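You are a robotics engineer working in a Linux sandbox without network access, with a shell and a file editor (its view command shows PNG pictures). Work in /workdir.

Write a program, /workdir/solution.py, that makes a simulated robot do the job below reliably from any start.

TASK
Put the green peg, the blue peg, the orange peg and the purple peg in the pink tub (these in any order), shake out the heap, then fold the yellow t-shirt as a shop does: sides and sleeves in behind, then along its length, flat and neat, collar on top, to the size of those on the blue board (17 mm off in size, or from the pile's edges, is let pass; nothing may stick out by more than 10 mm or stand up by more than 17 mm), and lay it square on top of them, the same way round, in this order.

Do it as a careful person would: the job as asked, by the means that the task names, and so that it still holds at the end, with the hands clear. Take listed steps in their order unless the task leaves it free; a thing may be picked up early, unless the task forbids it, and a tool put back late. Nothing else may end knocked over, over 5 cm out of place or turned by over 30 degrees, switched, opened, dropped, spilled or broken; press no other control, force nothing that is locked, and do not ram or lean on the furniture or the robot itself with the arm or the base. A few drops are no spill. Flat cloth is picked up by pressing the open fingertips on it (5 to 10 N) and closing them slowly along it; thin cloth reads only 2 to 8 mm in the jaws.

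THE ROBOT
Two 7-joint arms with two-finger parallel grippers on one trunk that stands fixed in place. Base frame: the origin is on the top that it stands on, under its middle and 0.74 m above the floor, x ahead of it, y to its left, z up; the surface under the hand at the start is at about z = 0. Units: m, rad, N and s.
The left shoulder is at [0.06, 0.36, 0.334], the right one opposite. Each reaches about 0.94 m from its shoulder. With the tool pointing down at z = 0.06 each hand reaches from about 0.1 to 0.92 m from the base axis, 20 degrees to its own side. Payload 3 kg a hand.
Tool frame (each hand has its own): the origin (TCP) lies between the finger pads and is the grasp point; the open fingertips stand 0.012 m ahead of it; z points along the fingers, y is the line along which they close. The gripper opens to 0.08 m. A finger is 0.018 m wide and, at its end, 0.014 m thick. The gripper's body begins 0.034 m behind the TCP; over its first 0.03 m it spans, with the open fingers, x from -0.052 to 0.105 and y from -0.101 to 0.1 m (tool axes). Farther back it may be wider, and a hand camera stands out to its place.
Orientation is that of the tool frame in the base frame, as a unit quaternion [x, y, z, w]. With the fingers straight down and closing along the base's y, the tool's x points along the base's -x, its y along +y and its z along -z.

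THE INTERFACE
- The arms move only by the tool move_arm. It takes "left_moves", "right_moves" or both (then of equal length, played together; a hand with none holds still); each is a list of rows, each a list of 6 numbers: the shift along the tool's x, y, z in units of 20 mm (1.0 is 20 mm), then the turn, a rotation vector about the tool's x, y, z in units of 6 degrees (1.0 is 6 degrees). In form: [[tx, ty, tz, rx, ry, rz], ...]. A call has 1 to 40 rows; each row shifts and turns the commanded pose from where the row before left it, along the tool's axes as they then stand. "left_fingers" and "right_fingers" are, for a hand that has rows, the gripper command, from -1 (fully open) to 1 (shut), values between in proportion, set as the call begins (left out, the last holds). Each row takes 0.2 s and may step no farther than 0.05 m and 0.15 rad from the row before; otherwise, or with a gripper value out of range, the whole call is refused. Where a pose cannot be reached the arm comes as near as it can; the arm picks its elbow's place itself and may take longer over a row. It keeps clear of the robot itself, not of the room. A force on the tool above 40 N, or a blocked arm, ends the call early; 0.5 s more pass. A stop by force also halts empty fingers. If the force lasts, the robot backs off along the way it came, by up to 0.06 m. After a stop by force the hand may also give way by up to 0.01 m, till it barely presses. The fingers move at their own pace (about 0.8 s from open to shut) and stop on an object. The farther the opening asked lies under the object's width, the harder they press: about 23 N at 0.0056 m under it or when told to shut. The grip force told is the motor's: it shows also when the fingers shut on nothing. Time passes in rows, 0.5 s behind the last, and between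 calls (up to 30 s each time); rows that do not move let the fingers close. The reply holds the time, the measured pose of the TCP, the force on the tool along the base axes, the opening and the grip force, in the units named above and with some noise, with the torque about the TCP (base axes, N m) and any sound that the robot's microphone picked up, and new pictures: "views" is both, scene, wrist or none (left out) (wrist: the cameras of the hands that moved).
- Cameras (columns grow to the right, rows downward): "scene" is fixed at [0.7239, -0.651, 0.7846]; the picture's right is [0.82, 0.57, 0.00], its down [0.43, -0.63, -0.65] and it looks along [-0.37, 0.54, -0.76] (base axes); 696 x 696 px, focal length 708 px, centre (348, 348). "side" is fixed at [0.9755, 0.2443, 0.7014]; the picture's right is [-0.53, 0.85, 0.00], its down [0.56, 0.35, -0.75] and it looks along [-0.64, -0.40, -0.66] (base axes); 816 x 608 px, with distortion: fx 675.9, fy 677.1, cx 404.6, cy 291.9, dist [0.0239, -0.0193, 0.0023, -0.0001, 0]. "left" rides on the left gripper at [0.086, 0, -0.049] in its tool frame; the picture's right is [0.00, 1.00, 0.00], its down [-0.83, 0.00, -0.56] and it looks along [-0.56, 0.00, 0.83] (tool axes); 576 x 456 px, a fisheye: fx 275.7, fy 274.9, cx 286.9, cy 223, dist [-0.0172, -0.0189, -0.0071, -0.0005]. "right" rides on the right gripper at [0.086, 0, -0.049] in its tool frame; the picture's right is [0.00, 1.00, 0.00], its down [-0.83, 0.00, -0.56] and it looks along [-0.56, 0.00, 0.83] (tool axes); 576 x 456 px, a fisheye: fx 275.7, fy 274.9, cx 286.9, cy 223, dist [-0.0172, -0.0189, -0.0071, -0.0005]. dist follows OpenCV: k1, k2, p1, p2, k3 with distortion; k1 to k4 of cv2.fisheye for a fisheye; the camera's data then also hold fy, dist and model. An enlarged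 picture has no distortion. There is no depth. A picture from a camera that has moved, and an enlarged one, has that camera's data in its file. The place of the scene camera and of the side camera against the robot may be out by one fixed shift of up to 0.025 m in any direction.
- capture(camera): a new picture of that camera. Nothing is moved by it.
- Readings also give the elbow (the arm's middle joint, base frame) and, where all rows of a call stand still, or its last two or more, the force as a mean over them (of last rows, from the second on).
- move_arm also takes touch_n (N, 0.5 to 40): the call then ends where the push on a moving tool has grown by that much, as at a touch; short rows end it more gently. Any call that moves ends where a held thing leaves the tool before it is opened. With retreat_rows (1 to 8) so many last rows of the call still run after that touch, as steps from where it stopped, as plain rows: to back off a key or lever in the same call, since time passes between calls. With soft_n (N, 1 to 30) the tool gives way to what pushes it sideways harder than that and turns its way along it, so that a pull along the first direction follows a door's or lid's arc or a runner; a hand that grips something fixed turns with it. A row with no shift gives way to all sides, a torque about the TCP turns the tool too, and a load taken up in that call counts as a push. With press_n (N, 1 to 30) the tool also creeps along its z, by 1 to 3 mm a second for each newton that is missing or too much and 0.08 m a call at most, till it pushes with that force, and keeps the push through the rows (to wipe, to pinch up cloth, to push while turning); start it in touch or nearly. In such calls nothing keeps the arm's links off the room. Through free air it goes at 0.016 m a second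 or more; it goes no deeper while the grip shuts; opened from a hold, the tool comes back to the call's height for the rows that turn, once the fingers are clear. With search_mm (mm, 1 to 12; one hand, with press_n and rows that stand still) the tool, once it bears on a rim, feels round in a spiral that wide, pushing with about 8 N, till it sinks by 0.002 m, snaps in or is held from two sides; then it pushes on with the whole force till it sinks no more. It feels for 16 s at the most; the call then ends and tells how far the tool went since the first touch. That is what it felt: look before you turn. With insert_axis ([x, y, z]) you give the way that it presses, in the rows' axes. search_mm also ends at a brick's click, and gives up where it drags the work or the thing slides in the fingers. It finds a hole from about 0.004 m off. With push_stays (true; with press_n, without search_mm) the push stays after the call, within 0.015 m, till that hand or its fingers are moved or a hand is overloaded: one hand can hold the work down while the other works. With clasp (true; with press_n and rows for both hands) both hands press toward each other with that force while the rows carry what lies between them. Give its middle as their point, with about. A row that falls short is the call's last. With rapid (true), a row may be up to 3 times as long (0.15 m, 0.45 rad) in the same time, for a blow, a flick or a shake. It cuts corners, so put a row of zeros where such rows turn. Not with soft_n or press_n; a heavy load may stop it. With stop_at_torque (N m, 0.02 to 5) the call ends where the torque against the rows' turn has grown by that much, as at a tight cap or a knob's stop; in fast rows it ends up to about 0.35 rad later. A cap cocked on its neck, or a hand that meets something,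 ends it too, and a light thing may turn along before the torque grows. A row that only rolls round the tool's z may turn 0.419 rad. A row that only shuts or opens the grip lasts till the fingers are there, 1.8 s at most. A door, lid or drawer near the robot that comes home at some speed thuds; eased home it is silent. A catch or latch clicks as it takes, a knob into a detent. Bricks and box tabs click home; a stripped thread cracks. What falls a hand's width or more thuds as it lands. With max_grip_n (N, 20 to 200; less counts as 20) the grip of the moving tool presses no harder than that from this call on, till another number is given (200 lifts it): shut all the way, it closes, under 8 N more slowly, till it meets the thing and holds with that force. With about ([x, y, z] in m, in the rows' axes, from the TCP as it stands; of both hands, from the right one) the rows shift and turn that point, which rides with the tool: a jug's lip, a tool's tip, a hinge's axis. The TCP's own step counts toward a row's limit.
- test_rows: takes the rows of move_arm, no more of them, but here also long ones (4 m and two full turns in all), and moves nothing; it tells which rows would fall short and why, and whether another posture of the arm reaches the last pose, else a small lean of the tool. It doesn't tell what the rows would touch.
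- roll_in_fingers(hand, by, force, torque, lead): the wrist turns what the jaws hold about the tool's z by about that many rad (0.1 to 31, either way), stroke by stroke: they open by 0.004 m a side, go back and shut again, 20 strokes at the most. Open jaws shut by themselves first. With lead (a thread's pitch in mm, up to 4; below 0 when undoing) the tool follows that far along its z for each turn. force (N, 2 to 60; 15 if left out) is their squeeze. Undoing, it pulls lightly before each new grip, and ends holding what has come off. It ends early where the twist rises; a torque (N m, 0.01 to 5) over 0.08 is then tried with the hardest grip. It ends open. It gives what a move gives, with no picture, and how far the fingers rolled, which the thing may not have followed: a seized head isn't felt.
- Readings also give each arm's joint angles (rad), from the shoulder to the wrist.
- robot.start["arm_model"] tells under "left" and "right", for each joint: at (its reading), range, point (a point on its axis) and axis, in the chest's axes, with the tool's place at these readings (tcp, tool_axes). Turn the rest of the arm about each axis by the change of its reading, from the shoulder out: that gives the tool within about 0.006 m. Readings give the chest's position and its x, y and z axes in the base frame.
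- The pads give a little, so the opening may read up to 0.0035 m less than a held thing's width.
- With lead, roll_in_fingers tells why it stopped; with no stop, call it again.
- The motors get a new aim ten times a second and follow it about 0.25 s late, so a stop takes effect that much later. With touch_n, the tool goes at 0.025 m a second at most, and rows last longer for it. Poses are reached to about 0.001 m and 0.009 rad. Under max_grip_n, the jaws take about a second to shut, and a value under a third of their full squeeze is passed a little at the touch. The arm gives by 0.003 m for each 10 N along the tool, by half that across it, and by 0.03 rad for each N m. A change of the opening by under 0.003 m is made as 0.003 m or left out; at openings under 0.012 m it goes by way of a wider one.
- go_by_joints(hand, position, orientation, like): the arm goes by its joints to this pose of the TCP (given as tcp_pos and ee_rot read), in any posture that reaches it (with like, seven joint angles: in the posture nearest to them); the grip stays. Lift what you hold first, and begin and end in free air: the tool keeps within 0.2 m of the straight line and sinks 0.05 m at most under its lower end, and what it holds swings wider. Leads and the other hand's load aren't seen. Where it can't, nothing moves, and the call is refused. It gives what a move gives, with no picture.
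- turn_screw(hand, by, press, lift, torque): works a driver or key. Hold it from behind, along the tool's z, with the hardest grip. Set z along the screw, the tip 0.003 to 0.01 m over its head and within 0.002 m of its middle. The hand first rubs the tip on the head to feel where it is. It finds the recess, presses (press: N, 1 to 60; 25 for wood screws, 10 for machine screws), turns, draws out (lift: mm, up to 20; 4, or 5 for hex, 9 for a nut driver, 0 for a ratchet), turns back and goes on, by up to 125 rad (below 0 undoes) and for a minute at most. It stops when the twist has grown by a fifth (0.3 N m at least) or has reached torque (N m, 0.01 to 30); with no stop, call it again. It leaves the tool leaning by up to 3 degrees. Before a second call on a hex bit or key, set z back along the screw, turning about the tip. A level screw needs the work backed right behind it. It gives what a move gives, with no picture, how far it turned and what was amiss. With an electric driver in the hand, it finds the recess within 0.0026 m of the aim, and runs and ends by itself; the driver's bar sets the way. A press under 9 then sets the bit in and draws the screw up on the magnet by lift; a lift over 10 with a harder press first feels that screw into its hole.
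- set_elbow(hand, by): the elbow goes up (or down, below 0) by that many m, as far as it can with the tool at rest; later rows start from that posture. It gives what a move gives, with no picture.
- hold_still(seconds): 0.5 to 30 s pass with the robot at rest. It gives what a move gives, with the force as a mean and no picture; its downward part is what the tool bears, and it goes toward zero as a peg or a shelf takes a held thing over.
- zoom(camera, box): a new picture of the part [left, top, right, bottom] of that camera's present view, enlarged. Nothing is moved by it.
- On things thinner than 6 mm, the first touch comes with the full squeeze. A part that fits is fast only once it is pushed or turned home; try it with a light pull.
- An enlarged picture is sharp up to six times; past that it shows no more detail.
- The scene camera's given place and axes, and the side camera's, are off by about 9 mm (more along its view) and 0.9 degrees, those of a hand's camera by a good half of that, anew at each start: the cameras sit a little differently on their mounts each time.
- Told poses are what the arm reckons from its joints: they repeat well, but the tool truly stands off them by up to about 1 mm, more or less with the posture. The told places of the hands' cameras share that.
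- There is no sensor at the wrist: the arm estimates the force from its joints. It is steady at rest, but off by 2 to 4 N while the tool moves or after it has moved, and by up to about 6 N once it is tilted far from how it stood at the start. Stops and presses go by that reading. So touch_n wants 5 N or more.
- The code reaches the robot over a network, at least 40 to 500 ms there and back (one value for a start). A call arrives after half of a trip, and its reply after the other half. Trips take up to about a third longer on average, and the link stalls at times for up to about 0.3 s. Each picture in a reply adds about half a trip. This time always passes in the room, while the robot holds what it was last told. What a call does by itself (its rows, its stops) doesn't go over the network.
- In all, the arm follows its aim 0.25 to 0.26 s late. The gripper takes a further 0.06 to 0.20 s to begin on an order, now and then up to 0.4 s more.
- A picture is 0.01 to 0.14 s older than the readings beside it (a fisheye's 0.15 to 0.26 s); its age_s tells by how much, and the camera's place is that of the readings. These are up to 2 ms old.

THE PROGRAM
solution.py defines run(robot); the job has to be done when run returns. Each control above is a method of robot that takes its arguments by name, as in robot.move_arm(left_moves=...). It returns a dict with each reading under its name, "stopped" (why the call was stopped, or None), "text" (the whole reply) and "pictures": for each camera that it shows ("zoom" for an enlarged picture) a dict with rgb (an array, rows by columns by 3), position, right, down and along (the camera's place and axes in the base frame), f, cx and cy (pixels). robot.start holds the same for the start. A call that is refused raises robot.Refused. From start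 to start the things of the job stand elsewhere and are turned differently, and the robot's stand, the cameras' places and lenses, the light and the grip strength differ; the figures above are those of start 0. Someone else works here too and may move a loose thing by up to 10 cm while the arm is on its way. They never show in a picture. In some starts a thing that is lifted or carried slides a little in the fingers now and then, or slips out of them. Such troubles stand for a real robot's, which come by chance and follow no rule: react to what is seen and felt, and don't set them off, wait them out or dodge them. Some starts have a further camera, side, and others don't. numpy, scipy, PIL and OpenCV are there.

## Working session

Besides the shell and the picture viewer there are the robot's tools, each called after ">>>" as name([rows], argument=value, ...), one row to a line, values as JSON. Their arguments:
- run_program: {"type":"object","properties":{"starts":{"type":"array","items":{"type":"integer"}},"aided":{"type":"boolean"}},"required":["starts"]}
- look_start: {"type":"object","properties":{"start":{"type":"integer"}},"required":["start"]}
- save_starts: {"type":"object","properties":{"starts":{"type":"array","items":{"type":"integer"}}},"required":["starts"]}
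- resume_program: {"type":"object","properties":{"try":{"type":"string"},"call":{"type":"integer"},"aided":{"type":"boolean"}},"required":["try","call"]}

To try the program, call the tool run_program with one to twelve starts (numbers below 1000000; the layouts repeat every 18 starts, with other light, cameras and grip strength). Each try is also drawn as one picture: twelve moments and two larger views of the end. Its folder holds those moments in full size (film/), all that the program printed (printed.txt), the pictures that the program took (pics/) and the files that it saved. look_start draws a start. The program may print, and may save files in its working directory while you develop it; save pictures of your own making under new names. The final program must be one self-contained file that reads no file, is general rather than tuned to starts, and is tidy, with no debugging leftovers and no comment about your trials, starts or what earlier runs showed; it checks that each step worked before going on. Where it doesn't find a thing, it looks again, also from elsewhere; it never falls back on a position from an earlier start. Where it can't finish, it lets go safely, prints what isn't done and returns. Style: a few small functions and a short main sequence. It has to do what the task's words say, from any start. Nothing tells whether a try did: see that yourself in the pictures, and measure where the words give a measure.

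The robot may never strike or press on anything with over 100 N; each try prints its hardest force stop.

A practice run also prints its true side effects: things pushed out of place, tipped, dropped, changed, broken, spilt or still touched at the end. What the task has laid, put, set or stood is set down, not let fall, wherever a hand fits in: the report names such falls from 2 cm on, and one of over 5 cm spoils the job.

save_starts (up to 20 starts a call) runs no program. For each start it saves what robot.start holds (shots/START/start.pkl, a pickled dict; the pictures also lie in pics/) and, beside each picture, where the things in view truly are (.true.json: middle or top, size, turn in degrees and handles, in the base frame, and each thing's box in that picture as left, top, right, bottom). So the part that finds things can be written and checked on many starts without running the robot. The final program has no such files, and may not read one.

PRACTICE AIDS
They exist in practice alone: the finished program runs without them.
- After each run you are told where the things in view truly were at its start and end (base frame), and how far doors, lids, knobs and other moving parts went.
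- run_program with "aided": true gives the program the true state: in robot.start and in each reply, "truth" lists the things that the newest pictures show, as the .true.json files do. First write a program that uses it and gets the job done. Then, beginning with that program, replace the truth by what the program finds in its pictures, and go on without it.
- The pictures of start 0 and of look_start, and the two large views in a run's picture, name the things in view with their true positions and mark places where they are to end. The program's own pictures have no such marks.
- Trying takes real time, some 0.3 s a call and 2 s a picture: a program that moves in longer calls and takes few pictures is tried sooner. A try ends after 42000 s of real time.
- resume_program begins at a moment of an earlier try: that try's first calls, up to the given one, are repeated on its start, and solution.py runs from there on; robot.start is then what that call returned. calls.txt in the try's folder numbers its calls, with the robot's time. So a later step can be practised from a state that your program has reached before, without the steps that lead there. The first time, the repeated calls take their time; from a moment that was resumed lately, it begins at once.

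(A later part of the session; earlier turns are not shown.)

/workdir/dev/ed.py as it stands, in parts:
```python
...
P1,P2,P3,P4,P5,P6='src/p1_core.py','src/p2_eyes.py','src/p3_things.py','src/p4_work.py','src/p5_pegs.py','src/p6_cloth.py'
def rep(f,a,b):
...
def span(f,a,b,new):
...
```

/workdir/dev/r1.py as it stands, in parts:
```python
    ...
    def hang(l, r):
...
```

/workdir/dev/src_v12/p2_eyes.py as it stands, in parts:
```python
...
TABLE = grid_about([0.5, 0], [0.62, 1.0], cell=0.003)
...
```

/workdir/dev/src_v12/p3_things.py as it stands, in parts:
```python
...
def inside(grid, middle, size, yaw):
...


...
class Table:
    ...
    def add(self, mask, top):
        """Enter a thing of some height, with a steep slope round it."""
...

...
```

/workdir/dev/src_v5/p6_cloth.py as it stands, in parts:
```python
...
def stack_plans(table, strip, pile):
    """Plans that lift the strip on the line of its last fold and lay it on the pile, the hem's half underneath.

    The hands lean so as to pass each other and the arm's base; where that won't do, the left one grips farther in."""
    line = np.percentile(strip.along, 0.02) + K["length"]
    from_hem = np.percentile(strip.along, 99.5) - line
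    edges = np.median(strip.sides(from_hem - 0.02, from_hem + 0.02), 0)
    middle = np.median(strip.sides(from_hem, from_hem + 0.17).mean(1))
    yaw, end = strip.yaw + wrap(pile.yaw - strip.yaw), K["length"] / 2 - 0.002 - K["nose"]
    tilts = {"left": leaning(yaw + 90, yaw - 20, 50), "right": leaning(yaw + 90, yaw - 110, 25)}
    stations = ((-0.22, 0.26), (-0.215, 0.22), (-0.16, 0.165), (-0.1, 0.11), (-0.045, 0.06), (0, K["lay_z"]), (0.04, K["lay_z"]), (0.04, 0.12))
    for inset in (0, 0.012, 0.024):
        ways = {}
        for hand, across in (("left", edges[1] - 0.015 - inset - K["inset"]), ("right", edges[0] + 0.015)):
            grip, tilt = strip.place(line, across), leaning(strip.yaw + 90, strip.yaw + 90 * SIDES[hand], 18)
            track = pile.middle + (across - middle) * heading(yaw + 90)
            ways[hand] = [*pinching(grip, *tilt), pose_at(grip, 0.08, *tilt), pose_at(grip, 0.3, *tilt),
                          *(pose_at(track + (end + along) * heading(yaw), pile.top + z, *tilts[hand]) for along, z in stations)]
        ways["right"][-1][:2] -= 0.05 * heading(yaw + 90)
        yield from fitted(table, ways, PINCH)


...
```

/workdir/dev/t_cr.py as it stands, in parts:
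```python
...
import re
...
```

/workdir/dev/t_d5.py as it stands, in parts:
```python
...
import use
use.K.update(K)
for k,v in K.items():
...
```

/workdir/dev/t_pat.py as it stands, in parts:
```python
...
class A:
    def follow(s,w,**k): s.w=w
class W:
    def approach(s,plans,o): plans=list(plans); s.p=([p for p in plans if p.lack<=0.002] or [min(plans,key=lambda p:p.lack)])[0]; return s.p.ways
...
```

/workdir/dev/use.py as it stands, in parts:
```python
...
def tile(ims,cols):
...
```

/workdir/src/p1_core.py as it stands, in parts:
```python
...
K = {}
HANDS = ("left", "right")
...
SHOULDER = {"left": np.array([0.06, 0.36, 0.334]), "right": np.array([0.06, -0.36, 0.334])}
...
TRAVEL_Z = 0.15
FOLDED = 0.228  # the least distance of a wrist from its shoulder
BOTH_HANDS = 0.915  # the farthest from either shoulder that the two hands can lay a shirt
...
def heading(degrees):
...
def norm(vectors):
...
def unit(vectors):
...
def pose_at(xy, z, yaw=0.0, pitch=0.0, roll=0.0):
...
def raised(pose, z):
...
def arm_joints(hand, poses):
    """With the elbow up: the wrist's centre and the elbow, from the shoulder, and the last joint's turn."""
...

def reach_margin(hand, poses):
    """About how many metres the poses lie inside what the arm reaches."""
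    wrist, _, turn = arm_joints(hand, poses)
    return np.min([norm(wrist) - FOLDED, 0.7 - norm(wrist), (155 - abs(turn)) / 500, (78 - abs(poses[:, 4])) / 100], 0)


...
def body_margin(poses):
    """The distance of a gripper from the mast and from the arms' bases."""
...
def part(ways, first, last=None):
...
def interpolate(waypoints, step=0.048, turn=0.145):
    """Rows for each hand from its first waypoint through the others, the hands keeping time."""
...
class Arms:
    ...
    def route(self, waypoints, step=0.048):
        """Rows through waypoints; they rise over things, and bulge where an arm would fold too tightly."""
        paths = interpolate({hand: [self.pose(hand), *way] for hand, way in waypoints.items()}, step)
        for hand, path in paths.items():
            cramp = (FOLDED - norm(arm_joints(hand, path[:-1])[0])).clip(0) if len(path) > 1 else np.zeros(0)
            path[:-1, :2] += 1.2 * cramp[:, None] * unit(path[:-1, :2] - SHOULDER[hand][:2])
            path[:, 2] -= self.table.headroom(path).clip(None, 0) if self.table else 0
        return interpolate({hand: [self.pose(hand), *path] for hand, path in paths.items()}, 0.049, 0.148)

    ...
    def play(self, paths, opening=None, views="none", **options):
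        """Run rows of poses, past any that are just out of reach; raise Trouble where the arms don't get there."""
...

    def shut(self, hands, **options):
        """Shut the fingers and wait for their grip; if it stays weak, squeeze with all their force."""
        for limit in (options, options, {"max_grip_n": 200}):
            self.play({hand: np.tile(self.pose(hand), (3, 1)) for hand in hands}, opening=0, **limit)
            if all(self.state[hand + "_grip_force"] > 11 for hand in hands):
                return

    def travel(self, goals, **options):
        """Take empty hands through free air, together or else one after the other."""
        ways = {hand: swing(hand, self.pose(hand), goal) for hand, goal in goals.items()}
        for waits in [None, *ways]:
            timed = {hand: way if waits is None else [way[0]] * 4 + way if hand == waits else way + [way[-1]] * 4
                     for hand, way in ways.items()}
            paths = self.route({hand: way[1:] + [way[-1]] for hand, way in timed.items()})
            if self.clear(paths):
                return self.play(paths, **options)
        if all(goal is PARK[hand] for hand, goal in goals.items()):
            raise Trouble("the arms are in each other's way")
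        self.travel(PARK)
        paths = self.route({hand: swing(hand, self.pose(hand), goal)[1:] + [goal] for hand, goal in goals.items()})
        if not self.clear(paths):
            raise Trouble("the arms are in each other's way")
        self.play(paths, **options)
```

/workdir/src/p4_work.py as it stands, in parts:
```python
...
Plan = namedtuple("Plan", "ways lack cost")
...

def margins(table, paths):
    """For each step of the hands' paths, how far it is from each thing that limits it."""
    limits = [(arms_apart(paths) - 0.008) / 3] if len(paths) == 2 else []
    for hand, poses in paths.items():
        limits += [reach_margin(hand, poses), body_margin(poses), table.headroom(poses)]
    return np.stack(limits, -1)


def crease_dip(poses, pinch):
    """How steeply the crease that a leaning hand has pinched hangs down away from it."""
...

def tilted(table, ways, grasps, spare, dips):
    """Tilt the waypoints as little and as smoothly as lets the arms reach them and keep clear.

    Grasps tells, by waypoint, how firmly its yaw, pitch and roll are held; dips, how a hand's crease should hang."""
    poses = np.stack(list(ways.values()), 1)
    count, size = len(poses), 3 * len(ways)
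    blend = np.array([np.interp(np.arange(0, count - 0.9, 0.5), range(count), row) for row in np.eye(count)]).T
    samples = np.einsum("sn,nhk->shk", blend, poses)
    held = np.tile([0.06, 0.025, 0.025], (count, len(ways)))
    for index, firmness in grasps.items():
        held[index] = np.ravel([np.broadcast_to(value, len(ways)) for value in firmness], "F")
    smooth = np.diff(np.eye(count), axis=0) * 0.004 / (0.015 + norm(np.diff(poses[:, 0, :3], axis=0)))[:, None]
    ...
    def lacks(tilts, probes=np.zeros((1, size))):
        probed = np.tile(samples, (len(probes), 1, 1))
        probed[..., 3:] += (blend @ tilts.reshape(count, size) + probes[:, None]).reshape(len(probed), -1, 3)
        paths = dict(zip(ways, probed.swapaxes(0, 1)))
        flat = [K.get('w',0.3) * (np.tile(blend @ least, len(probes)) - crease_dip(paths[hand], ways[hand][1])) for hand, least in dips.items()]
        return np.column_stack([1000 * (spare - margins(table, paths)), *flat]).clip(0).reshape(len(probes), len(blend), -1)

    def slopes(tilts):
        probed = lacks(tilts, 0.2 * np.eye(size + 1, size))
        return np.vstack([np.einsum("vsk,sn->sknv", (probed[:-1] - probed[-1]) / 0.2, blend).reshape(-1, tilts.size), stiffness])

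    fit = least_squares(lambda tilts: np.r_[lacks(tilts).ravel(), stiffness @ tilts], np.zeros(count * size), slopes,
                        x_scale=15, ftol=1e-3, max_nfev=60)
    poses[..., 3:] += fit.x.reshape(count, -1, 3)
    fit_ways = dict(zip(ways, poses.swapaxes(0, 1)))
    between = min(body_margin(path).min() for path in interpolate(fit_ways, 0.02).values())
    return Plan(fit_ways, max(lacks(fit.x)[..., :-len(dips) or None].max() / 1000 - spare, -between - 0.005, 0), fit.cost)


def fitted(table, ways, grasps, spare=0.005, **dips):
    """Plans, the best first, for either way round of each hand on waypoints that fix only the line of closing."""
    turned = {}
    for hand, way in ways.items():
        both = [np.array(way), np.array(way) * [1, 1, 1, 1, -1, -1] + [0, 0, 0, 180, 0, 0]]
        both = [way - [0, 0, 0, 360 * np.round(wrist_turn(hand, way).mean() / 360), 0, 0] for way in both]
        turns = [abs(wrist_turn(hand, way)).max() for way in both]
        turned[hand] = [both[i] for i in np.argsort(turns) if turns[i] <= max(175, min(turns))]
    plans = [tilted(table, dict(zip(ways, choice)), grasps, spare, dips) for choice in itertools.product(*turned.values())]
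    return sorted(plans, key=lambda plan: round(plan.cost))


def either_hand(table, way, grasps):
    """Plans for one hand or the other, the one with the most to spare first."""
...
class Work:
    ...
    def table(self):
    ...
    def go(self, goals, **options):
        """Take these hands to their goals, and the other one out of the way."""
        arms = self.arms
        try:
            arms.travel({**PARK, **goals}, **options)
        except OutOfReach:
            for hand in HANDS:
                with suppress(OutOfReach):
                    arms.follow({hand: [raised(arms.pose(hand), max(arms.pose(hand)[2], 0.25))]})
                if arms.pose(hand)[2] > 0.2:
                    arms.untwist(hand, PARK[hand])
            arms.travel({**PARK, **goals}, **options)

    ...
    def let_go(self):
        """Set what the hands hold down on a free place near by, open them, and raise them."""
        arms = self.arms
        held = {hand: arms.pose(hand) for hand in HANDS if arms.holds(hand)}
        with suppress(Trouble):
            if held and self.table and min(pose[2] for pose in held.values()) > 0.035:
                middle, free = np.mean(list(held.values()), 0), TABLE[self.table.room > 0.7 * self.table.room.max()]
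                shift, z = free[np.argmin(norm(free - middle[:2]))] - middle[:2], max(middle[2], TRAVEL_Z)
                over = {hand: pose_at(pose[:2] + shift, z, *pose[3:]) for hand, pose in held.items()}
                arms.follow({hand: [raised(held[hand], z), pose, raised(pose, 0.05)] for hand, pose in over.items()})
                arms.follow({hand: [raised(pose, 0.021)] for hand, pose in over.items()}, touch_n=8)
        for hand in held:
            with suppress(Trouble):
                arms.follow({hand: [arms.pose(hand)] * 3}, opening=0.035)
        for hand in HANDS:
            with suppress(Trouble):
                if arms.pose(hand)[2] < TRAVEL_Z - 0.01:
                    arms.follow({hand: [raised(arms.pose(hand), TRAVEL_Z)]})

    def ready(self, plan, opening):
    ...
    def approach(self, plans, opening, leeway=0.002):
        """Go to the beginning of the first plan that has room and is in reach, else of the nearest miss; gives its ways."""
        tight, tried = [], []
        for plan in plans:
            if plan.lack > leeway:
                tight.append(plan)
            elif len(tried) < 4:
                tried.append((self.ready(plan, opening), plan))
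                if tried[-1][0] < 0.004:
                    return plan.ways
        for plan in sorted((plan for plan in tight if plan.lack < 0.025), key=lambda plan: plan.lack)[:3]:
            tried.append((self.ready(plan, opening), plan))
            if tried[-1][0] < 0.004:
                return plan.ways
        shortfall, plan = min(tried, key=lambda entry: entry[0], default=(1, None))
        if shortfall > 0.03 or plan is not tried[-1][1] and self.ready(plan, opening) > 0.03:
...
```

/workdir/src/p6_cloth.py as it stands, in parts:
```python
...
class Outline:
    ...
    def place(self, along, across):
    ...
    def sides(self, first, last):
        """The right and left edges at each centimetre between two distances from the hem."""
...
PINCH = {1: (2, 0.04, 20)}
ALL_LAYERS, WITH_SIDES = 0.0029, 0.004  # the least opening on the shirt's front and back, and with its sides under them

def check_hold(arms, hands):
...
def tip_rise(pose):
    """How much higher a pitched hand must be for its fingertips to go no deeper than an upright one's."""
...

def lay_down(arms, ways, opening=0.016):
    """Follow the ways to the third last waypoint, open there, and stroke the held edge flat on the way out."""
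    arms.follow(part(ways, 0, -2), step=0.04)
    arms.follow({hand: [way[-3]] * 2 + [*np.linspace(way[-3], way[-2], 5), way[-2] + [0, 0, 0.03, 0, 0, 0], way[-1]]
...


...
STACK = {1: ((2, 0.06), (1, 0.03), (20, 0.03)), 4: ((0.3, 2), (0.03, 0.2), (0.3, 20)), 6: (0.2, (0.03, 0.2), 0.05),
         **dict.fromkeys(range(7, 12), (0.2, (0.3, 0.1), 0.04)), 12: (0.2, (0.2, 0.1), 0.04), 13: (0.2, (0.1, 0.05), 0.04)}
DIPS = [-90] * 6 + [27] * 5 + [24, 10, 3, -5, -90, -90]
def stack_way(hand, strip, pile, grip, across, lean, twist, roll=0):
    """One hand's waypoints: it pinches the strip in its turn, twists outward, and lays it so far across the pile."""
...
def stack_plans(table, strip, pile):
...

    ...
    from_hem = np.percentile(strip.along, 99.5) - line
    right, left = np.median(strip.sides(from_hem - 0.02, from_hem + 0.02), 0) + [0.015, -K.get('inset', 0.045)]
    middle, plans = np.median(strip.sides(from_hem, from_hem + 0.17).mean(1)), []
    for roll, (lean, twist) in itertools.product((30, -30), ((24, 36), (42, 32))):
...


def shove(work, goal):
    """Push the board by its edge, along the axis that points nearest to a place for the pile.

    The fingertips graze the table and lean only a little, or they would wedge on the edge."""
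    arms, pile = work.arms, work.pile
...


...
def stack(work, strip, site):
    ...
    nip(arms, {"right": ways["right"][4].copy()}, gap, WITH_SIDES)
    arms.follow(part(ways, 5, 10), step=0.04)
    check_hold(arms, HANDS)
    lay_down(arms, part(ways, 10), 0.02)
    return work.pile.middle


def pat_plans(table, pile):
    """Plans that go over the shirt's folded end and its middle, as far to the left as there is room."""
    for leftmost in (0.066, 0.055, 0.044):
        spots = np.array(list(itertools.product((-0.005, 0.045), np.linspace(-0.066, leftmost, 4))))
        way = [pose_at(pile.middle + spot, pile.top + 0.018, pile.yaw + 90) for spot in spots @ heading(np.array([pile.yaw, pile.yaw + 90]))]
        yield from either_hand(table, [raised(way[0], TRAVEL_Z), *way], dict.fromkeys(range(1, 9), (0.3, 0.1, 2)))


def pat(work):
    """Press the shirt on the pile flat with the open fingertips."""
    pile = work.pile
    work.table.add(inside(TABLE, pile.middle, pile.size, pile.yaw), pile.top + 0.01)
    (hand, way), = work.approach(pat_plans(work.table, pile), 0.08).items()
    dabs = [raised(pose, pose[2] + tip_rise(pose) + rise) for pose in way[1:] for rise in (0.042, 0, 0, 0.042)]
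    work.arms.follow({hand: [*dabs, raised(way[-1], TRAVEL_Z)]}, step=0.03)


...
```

```bash
cd /workdir; export PYTHONPATH=dev:$PYTHONPATH; python3 - <<'E'
from ed import *
rep(P1,'K = {}\n','')
rep(P1,'FOLDED = 0.228  # the least distance of a wrist from its shoulder','FOLDED = 0.228  # the least distance of a wrist from its shoulder, unless the elbow swings aside')
rep(P1,'def reach_margin(hand, poses):','def reach_margin(hand, poses, folded=FOLDED):')
rep(P1,'norm(wrist) - FOLDED, 0.7','norm(wrist) - folded, 0.7')
rep(P1,'''"""Rows through waypoints; they rise over things, and bulge where an arm would fold too tightly."""''','''"""Rows through waypoints; they rise over things, and bulge where an arm would fold too tightly between them."""''')
rep(P1,'''            cramp = (FOLDED - norm(arm_joints(hand, path[:-1])[0])).clip(0) if len(path) > 1 else np.zeros(0)
            path[:-1, :2] += 1.2 * cramp[:, None] * unit(path[:-1, :2] - SHOULDER[hand][:2])
''','''            least = min(FOLDED, *norm(arm_joints(hand, np.array([self.pose(hand), *waypoints[hand]]))[0]))
            cramp = (least - norm(arm_joints(hand, path)[0])).clip(0)
            path[:, :2] += 1.2 * cramp[:, None] * unit(path[:, :2] - SHOULDER[hand][:2])
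''')
span(P1,'    def shut(self','    def travel(','''    def shut(self, hands, **options):
        """Shut the fingers and wait for their grip."""
        for _ in range(2):
            self.play({hand: np.tile(self.pose(hand), (3, 1)) for hand in hands}, opening=0, **options)
            if all(self.state[hand + "_grip_force"] > 11 for hand in hands):
                return

    def rise(self, hand, z):
        """Raise a hand; where the other arm is in its way, it first backs off toward its own shoulder."""
        for back in (0, 0.04, 0.08):
            pose = self.pose(hand)
            aside = pose_at(pose[:2] + back * unit(SHOULDER[hand][:2] - pose[:2]), pose[2] + 0.02, *pose[3:])
            with suppress(OutOfReach):
                return self.follow({hand: [aside, raised(aside, z)]}) if pose[2] < z - 0.02 else None

''')
rep(P4,'def margins(table, paths):','def margins(table, paths, folded=FOLDED):')
rep(P4,'limits += [reach_margin(hand, poses),','limits += [reach_margin(hand, poses, folded),')
rep(P4,'def tilted(table, ways, grasps, spare, dips):','def tilted(table, ways, grasps, spare=0.005, folded=FOLDED, dips=()):')
rep(P4,'''    Grasps tells, by waypoint, how firmly its yaw, pitch and roll are held; dips, how a hand's crease should hang."""''',
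'''    Grasps tells, by waypoint, how firmly its yaw, pitch and roll are held; dips, how steeply the left crease should hang."""''')
span(P4,'        flat = [K.get','\n\n    def slopes','''        short = 1000 * (spare - margins(table, paths, folded))
        if dips:
            short = np.c_[short, 0.5 * (np.tile(blend @ dips, len(probes)) - crease_dip(paths["left"], ways["left"][1]))]
        return short.clip(0).reshape(len(probes), len(blend), -1)''')
span(P4,'    fit_ways = dict','\n\n\ndef fitted','''    lack = lacks(fit.x)[..., :-1 if dips else None].max() / 1000 - spare
    ways = dict(zip(ways, poses.swapaxes(0, 1)))
    between = min(body_margin(path).min() for path in interpolate(ways, 0.02).values())
    return Plan(ways, max(lack, -between - 0.005, 0), fit.cost)''')
rep(P4,'def fitted(table, ways, grasps, spare=0.005, **dips):','def fitted(table, ways, grasps, **limits):')
rep(P4,'grasps, spare, dips) for choice','grasps, **limits) for choice')
rep(P4,'''                with suppress(OutOfReach):
                    arms.follow({hand: [raised(arms.pose(hand), max(arms.pose(hand)[2], 0.25))]})
''','''                arms.rise(hand, 0.25)
''')
rep(P4,'''                if arms.pose(hand)[2] < TRAVEL_Z - 0.01:
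                    arms.follow({hand: [raised(arms.pose(hand), TRAVEL_Z)]})
''','''                arms.rise(hand, TRAVEL_Z)
''')
rep(P4,'elif len(tried) < 4:','elif len(tried) < 6:')
rep(P6,"-K.get('inset', 0.045)]","-0.052]")
rep(P6,"ALL_LAYERS, WITH_SIDES = 0.0029, 0.004 ","ALL_LAYERS, WITH_SIDES = 0.0029, 0.0045 ")
span(P6,'    middle, plans = np.median(strip.sides(from_hem, from_hem + 0.17)','\n\n\ndef shove','''    middle = np.median(strip.sides(from_hem, from_hem + 0.17).mean(1))
    choices = [{"left": stack_way("left", strip, pile, strip.place(line, left), left - middle, -45, 35, roll),
                "right": stack_way("right", strip, pile, strip.place(line, right), right - middle, lean, twist)}
               for roll, (lean, twist) in itertools.product((30, -30), ((24, 36), (42, 32)))]
    for folded in (0.203, 0.215, FOLDED):
        plans = [plan for ways in choices for plan in fitted(table, ways, STACK, spare=0.002, folded=folded, dips=DIPS)]
        yield from sorted(plans, key=lambda plan: plan.cost + abs(plan.ways["right"][4, 4]))[:2]''')
rep(P6,'''    arms.follow(part(ways, 5, 10), step=0.04)
    check_hold(arms, HANDS)
    lay_down(arms, part(ways, 10), 0.02)
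''','''    arms.follow(part(ways, 5, 10), step=0.025)
    check_hold(arms, HANDS)
    lay_down(arms, part(ways, 10), 0.02, 0.025)
''')
rep(P6,'def lay_down(arms, ways, opening=0.016):','def lay_down(arms, ways, opening=0.016, step=0.04):')
rep(P6,'    arms.follow(part(ways, 0, -2), step=0.04)','    arms.follow(part(ways, 0, -2), step)')
span(P6,'def pat_plans','\n\n\nROUNDS','''def pat_plans(table, pile):
    """Plans that dab the shirt's folded end and its middle, as far to the left as there is room."""
    for leftmost in (0.066, 0.055, 0.044):
        spots = np.array(list(itertools.product((-0.005, 0.045), np.linspace(-0.066, leftmost, 4))))
        dabs = [pose_at(pile.middle + spot, pile.top + rise, pile.yaw + 90)
                for spot in spots @ heading(np.array([pile.yaw, pile.yaw + 90])) for rise in (0.06, 0.018, 0.018, 0.06)]
        way = [raised(dabs[0], TRAVEL_Z), *dabs, raised(dabs[-1], TRAVEL_Z)]
        yield from either_hand(table, way, {index: (0.2, 0.05, 2) for index, pose in enumerate(way) if pose[2] < pile.top + 0.02})


def pat(work):
    """Press the shirt on the pile flat with the open fingertips."""
    pile = work.pile
    work.table.add(inside(TABLE, pile.middle, pile.size, pile.yaw), pile.top + 0.01)
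    (hand, way), = work.approach(pat_plans(work.table, pile), 0.08).items()
    work.arms.follow({hand: [raised(pose, pose[2] + tip_rise(pose)) for pose in way[1:]]}, step=0.03)''')
E
cd dev; cat t_pat.py; sed -i 's/^use.K.update(K)$//' t_d5.py; export OMP_NUM_THREADS=1; (timeout 550 python3 t_d5.py show=6 314 323 300 299 317 > o1.txt 2>&1 &  timeout 550 python3 t_d5.py show=6 289 302 303 319 322 > o2.txt 2>&1; wait); cat o1.txt o2.txt
```

```text
from geo2 import *
import time
class A:
    def follow(s,w,**k): s.w=w
class W:
    def approach(s,plans,o): plans=list(plans); s.p=([p for p in plans if p.lack<=0.002] or [min(plans,key=lambda p:p.lack)])[0]; return s.p.ways
for n in LAYOUTS:
    w=W(); w.arms=A(); w.pile,w.table=layout(n); t=time.time(); pat(w); (h,way),=w.p.ways.items()
    print(n,h,((way[-1,:2]-w.pile.middle)@heading(w.pile.yaw+90)).round(3),'lack %.3f cost %.1f t %.1f'%(w.p.lack,w.p.cost,time.time()-t),[tuple(np.r_[wrap(q[3]-w.pile.yaw),q[4:]].round().astype(int).tolist()) for q in way[1:]],flush=True)
314 6 plans 9 s base [-0.008  0.234] yaw 26
   lack 0.001 cost   26 Lreach 32/43 Lo  29/-11/ 14|  25/-17/ 29|  22/ -9/ 27|  19/ -7/ 28|  15/-13/ 26|  17/-16/ 26|  17/-22/ 27| Ro 36/-3 36/-3 29/0 25/3 22/3
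   lack 0.001 cost   36 Lreach 32/44 Lo  29/-11/ 14|  25/-16/ 28|  21/ -4/ 24|  17/  0/ 27|  13/-13/ 29|  18/-15/ 25|  17/-21/ 27| Ro 36/-3 36/-3 32/-1 26/3 22/3
   lack 0.001 cost   43 Rreach 30/47 Lo  29/-11/ 14|  25/-16/ 28|  21/ -3/ 25|  18/  0/ 27|  12/-13/ 29|  14/-14/ 24|  14/-17/ 25| Ro 49/-3 50/-3 44/2 40/5 34/6
   lack 0.001 cost   54 apart   1/47 Lo  29/-11/ 14|  25/ -9/ 23|  20/  4/ 21|  15/  5/ 27|   9/-16/ 36|  16/-19/ 31|  17/-20/ 27| Ro 35/-1 42/-7 35/-4 29/1 23/3
323 6 plans 4 s base [-0.072  0.201] yaw 22
   lack 0.000 cost   40 Lreach 37/47 Lo  31/-12/ 15|  23/ -2/ 46|  23/ -2/ 46|  21/-22/ 44|  19/-19/ 31|  17/-17/ 27|  18/-18/ 27| Ro 36/-3 36/-3 29/0 25/3 23/5
   lack 0.000 cost   47 Lreach 38/49 Lo  31/-12/ 15|  23/ -2/ 46|  23/ -4/ 48|  21/-22/ 44|  19/-19/ 31|  16/-16/ 27|  13/-15/ 25| Ro 50/-3 50/-3 44/1 39/5 34/7
   lack 0.000 cost   42 Lreach 37/48 Lo  31/-12/ 15|  23/ -1/ 45|  24/ -2/ 47|  20/-22/ 49|  16/-19/ 33|  16/-17/ 27|  17/-18/ 27| Ro 36/-3 36/-3 29/0 25/3 23/5
   lack 0.000 cost   49 Lreach 39/50 Lo  31/-12/ 15|  23/ -1/ 45|  24/ -3/ 47|  20/-22/ 50|  16/-19/ 33|  15/-16/ 27|  13/-15/ 25| Ro 50/-3 50/-3 44/1 39/5 35/7
   lack 0.000 cost   52 apart   1/49 Lo  31/-12/ 15|  23/ -2/ 46|  21/ -8/ 54|  19/-16/ 54|  13/-18/ 35|  17/-14/ 23|  17/-19/ 26| Ro 36/-3 36/-3 29/0 26/3 23/5
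   lack 0.000 cost   58 apart   1/51 Lo  31/-12/ 15|  23/ -3/ 46|  21/ -8/ 55|  19/-14/ 52|  15/-23/ 40|  17/-15/ 25|  14/-14/ 23| Ro 50/-3 50/-3 44/1 39/4 35/7
300 6 plans 17 s base [-0.024  0.233] yaw 41
   lack 0.001 cost   23 Lreach 33/44 Lo  29/-11/ 14|  25/-17/ 29|  22/-11/ 29|  20/ -9/ 29|  18/-15/ 28|  17/-16/ 26|  17/-22/ 27| Ro 36/-3 36/-3 29/1 25/3 22/3
   lack 0.000 cost   28 Lreach 38/48 Lo  30/ 11/-14|  26/ 24/-28|  26/ 23/-28|  20/ 22/-33|  11/ 10/-14|  15/ -6/ 12|  16/-20/ 28| Ro 36/-3 38/-3 48/3 52/8 32/5
   lack 0.001 cost   30 Lreach 32/43 Lo  30/-11/ 14|  26/-16/ 28|  21/ -5/ 28|  18/ -4/ 31|  15/-15/ 29|  18/-15/ 25|  17/-21/ 27| Ro 36/-3 36/-3 29/1 25/3 22/4
   lack 0.001 cost   37 Lreach 34/45 Lo  29/-11/ 14|  26/-16/ 27|  21/ -5/ 28|  18/ -3/ 29|  14/-14/ 28|  15/-14/ 24|  14/-17/ 25| Ro 50/-3 50/-3 44/2 40/5 35/6
   lack 0.001 cost   46 apart   1/46 Lo  29/-11/ 14|  26/-10/ 24|  20/  1/ 27|  16/  1/ 30|  11/-17/ 35|  17/-15/ 25|  17/-20/ 26| Ro 36/-3 38/-4 33/-1 28/2 24/3
   lack 0.001 cost   55 apart   1/47 Lo  30/-11/ 14|  25/-11/ 26|  20/  1/ 27|  16/  1/ 29|  11/-13/ 29|  16/-12/ 22|  14/-17/ 24| Ro 50/-3 50/-3 44/2 39/5 34/6
299 6 plans 16 s base [0.093 0.2  ] yaw 70
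   lack 0.000 cost   27 Lreach 38/51 Lo  31/ 11/-14|  26/ 26/-31|  26/ 27/-32|  23/ 30/-37|  12/ 26/-30|   5/ -5/  8|   3/-20/ 14| Ro 51/-3 52/-5 51/-4 55/-14 37/-8
   lack 0.000 cost   22 Lreach 42/51 Lo  31/ 11/-14|  26/ 26/-30|  26/ 26/-31|  23/ 31/-37|   9/ 43/-52|   2/-14/ 14|   0/-23/ 24| Ri 30/-3 31/-2 34/10 34/-5 28/0
   lack 0.001 cost   40 Lreach 40/55 Lo  31/ 11/-14|  26/ 26/-30|  26/ 26/-31|  24/ 29/-36|   8/ 29/-32|   1/ -5/  9|  -2/-33/ 15| Ro 51/-3 52/-5 54/-2 55/-22 36/-5
   lack 0.001 cost   28 Lreach 41/50 Lo  31/ 11/-14|  26/ 26/-30|  26/ 26/-30|  23/ 30/-37|   7/ 42/-53|   0/-11/  9|  -1/-24/ 25| Ri 30/-3 31/-2 34/11 34/-7 27/0
   lack 0.003 cost   63 apart  40/52 Lo  31/ 11/-14|  26/ 25/-29|  26/ 25/-29|  26/ 26/-30|   6/ 21/-16|   1/ 12/ -1|  -8/-36/ 34| Ro 50/-4 51/-4 48/2 54/1 36/-5
   lack 0.003 cost   43 apart  40/54 Lo  31/ 11/-14|  27/ 25/-29|  27/ 26/-29|  26/ 26/-30|   8/ 23/-24|   1/ 18/-10| -10/-43/ 36| Ri 30/-3 31/-3 30/5 34/5 33/-6
317 6 plans 21 s base [0.092 0.199] yaw 70
   lack 0.001 cost   42 Lreach 46/57 Lo  29/ 11/-14|  25/ 24/-29|  25/ 24/-29|  24/ 27/-33|   8/ 49/-55|   1/-16/ 16|  -1/-26/ 26| Ri 30/-3 31/-2 34/15 34/-7 28/-2
   lack 0.003 cost   63 Lreach 40/60 Lo  29/ 11/-14|  24/ 26/-31|  24/ 26/-32|  22/ 29/-37|  11/ 25/-28|   6/  1/  4|  -4/-34/ 30| Ro 50/-3 50/-4 47/-1 53/-12 33/-25
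   lack 0.001 cost   50 Lreach 40/56 Lo  29/ 11/-14|  24/ 25/-30|  24/ 25/-30|  23/ 26/-33|  11/ 15/-16|   4/ 16/-12| -10/-45/ 38| Ro 50/-3 50/-5 43/-3 54/-2 37/-25
   lack 0.001 cost   52 Lreach 46/57 Lo  29/ 11/-14|  25/ 24/-29|  25/ 24/-29|  25/ 25/-30|   6/ 52/-52|  -1/-14/ 14|  -2/-27/ 28| Ri 30/-3 30/-3 34/15 34/-8 28/-4
   lack 0.005 cost   77 apart  42/55 Lo  30/ 11/-14|  25/ 25/-29|  25/ 25/-29|  25/ 25/-29|   7/ 24/-21|   1/ 19/ -8| -11/-44/ 40| Ro 36/-3 36/-3 34/3 54/2 39/-15
   lack 0.004 cost   78 apart  43/56 Lo  29/ 11/-14|  25/ 24/-29|  25/ 24/-29|  24/ 24/-30|   6/ 16/-16|   0/ 19/ -7| -10/-34/ 41| Ro 50/-3 50/-3 46/1 54/-5 37/-18
289 6 plans 18 s base [0.055 0.196] yaw 61
   lack 0.001 cost   45 Lreach 43/55 Lo  30/ 11/-14|  26/ 23/-27|  26/ 23/-27|  25/ 26/-31|   4/ 37/-33|   3/-12/ 10|   5/-24/ 29| Ro 36/-3 37/-3 47/7 54/-5 32/-10
   lack 0.003 cost   60 Lreach 42/51 Lo  30/ 11/-14|  26/ 22/-27|  26/ 22/-27|  24/ 25/-30|   6/ 18/-12|   4/ -9/  9|   5/-23/ 29| Ro 49/-3 50/-3 52/4 53/-1 35/-2
   lack 0.001 cost   59 Lreach 46/59 Lo  30/ 11/-14|  26/ 23/-27|  26/ 23/-27|  25/ 26/-31|   0/ 50/-48|  -1/-17/ 11|   3/-26/ 30| Ri 30/-3 30/-3 34/16 34/-2 25/2
   lack 0.003 cost   81 Lreach 42/54 Lo  29/ 11/-14|  25/ 22/-27|  25/ 22/-27|  24/ 25/-31|   1/ 38/-28|   0/-11/ 11|   2/-30/ 31| Ro 36/-3 36/-3 43/6 54/-4 30/-9
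   lack 0.003 cost   72 apart  47/61 Lo  30/ 11/-14|  26/ 23/-27|  26/ 23/-27|  25/ 27/-34|   0/ 44/-55|  -3/-18/  0|  -4/-27/ 27| Ri 30/-3 31/-1 35/20 34/-9 28/-4
   lack 0.004 cost  112 apart  44/56 Lo  30/ 11/-14|  26/ 23/-27|  26/ 23/-27|  23/ 25/-32|  -2/ 43/-34|  -3/-14/ 12|  -2/-34/ 37| Ro 36/-3 36/-3 43/8 54/-8 31/-12
302 6 plans 16 s base [0.032 0.212] yaw 42
   lack 0.007 cost   41 Lreach 39/49 Lo  30/ 11/-14|  33/ 22/-20|  33/ 22/-20|  26/ 25/-27|   6/ 22/-17|   8/-10/ 11|  14/-24/ 29| Ro 36/-3 36/-3 43/3 54/2 25/1
   lack 0.006 cost   43 Lreach 41/48 Lo  30/ 11/-14|  33/ 22/-20|  33/ 20/-18|  24/ 23/-25|   8/ 11/ -9|   8/ -6/  5|  13/-18/ 25| Ro 49/-3 49/-3 49/2 53/3 34/6
   lack 0.007 cost   57 Lreach 39/48 Lo  30/ 11/-14|  33/ 22/-21|  33/ 19/-18|  22/ 21/-24|   4/ 14/-13|   5/-10/  9|  11/-19/ 26| Ro 49/-3 49/-3 51/3 53/2 34/4
   lack 0.007 cost   59 Lreach 39/51 Lo  30/ 11/-14|  33/ 22/-20|  33/ 20/-18|  23/ 21/-25|   3/ 25/-21|   4/-12/ 12|  11/-26/ 31| Ro 36/-3 36/-3 45/4 54/0 26/0
   lack 0.008 cost   89 Lbody  29/50 Lo  30/ 11/-14|  33/ 22/-21|  33/ 18/-17|  18/ 17/-23|   1/ 19/-16|   0/-13/ 13|   9/-20/ 25| Ro 49/-3 49/-3 53/4 53/1 35/1
   lack 0.007 cost   98 Lbody  27/52 Lo  30/ 11/-14|  32/ 22/-21|  32/ 17/-16|  19/ 16/-24|   0/ 27/-22|   0/ -9/ 11|   8/-27/ 31| Ro 36/-3 36/-3 45/4 54/-3 27/-3
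303 6 plans 16 s base [0.071 0.223] yaw 70
   lack 0.000 cost   21 Lreach 38/47 Lo  31/ 11/-14|  26/ 26/-30|  26/ 26/-31|  25/ 27/-33|  14/ 15/-15|  10/ -2/  5|  11/-18/ 24| Ro 50/-3 49/-4 43/0 53/0 36/4
   lack 0.001 cost   22 Lreach 36/47 Lo  31/ 11/-14|  26/ 25/-29|  26/ 25/-29|  26/ 25/-29|  14/ 17/-12|  11/ -2/  6|   8/-28/ 32| Ro 36/-3 36/-3 36/1 54/1 28/0
   lack 0.000 cost   36 Lreach 40/47 Lo  31/ 11/-14|  26/ 25/-29|  26/ 25/-29|  27/ 25/-28|  11/ 11/ -5|   7/ -4/  5|   7/-20/ 26| Ro 49/-3 49/-3 46/2 53/2 35/0
   lack 0.001 cost   38 Lreach 36/48 Lo  30/ 11/-14|  26/ 25/-29|  26/ 25/-29|  27/ 25/-28|  10/ 21/-14|   7/ -3/  7|   4/-30/ 33| Ro 36/-3 36/-3 37/2 54/0 29/0
   lack 0.002 cost   50 apart  39/48 Lo  31/ 11/-14|  26/ 25/-29|  26/ 25/-29|  25/ 26/-31|   7/ 13/ -8|   2/ -9/ 11|   5/-22/ 24| Ro 49/-3 49/-3 49/2 53/-1 35/0
   lack 0.003 cost   52 apart  38/50 Lo  30/ 11/-14|  26/ 25/-29|  26/ 25/-29|  26/ 25/-29|   6/ 27/-20|   2/ -8/ 10|   1/-31/ 32| Ro 36/-3 36/-3 39/3 54/-3 30/-3
319 6 plans 19 s base [0.058 0.21 ] yaw 70
   lack 0.002 cost   47 Lreach 39/48 Lo  30/ 11/-14|  25/ 25/-29|  25/ 25/-29|  26/ 24/-29|   9/ 13/ -7|   6/ -8/  8|   8/-20/ 27| Ro 49/-3 49/-3 48/2 53/0 35/-1
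   lack 0.001 cost   51 Lreach 33/48 Lo  30/-11/ 14|  27/-11/ 22|  26/  0/ 11|  17/ 13/  8|   5/ -6/ 19|   7/-11/ 22|  13/-18/ 29| Ro 36/-5 47/-16 47/-14 45/-3 30/-3
   lack 0.004 cost   65 Lreach 39/51 Lo  29/ 11/-14|  25/ 25/-29|  25/ 25/-29|  25/ 25/-30|   4/ 30/-22|   3/-11/ 13|   4/-30/ 33| Ro 36/-3 36/-3 42/4 54/-3 29/-4
   lack 0.001 cost   46 Lreach 41/55 Lo  30/ 11/-14|  26/ 25/-29|  26/ 25/-29|  25/ 26/-31|   3/ 49/-49|   0/-16/ 13|   6/-25/ 30| Ri 30/-3 30/-3 34/13 34/-2 21/2
   lack 0.002 cost   62 apart  43/56 Lo  30/ 11/-14|  26/ 25/-29|  25/ 25/-30|  25/ 27/-32|   2/ 40/-40|  -1/-18/  8|  -1/-30/ 33| Ro 36/-3 38/-2 51/11 54/-5 34/-12
   lack 0.001 cost   57 apart  44/56 Lo  30/ 11/-14|  26/ 25/-29|  26/ 25/-30|  26/ 27/-32|   0/ 48/-52|  -1/-18/  7|   0/-25/ 29| Ri 30/-3 31/-1 35/20 34/-5 22/-1
322 6 plans 18 s base [0.059 0.22 ] yaw 66
   lack 0.001 cost   39 Lreach 32/43 Lo  29/-11/ 14|  25/-14/ 26|  24/ -4/ 18|  19/  6/ 11|   7/ -7/ 22|  10/-12/ 22|  14/-17/ 22| Ro 36/-5 41/-10 42/-9 43/0 36/0
   lack 0.002 cost   43 Lreach 37/48 Lo  29/ 11/-14|  25/ 24/-29|  25/ 24/-29|  25/ 24/-29|  12/ 21/-15|  10/ -5/  9|  10/-29/ 33| Ro 36/-3 36/-3 39/3 54/1 28/-1
   lack 0.001 cost   54 Lreach 35/47 Lo  29/-11/ 14|  26/-10/ 20|  25/  0/ 11|  17/ 13/  4|   4/ -5/ 19|   7/-14/ 28|  11/-16/ 25| Ro 50/-3 52/-5 53/-4 47/0 35/-1
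   lack 0.001 cost   55 Lreach 35/49 Lo  29/-11/ 14|  25/-10/ 22|  24/  0/ 12|  16/ 12/ 10|   4/ -7/ 20|   7/-11/ 22|  12/-15/ 25| Ro 36/-4 48/-15 46/-12 49/-2 37/-3
   lack 0.001 cost   51 apart  45/55 Lo  29/ 11/-14|  25/ 24/-29|  25/ 25/-30|  24/ 27/-33|   1/ 50/-57|   0/-17/ 13|   7/-27/ 31| Ri 30/-3 31/-2 35/16 34/-4 24/5
   lack 0.004 cost   75 apart  38/49 Lo  29/ 11/-14|  25/ 24/-29|  25/ 24/-29|  24/ 24/-30|   6/ 17/-12|   1/-11/ 14|   6/-26/ 28| Ro 49/-3 49/-3 53/3 53/-3 34/1
```

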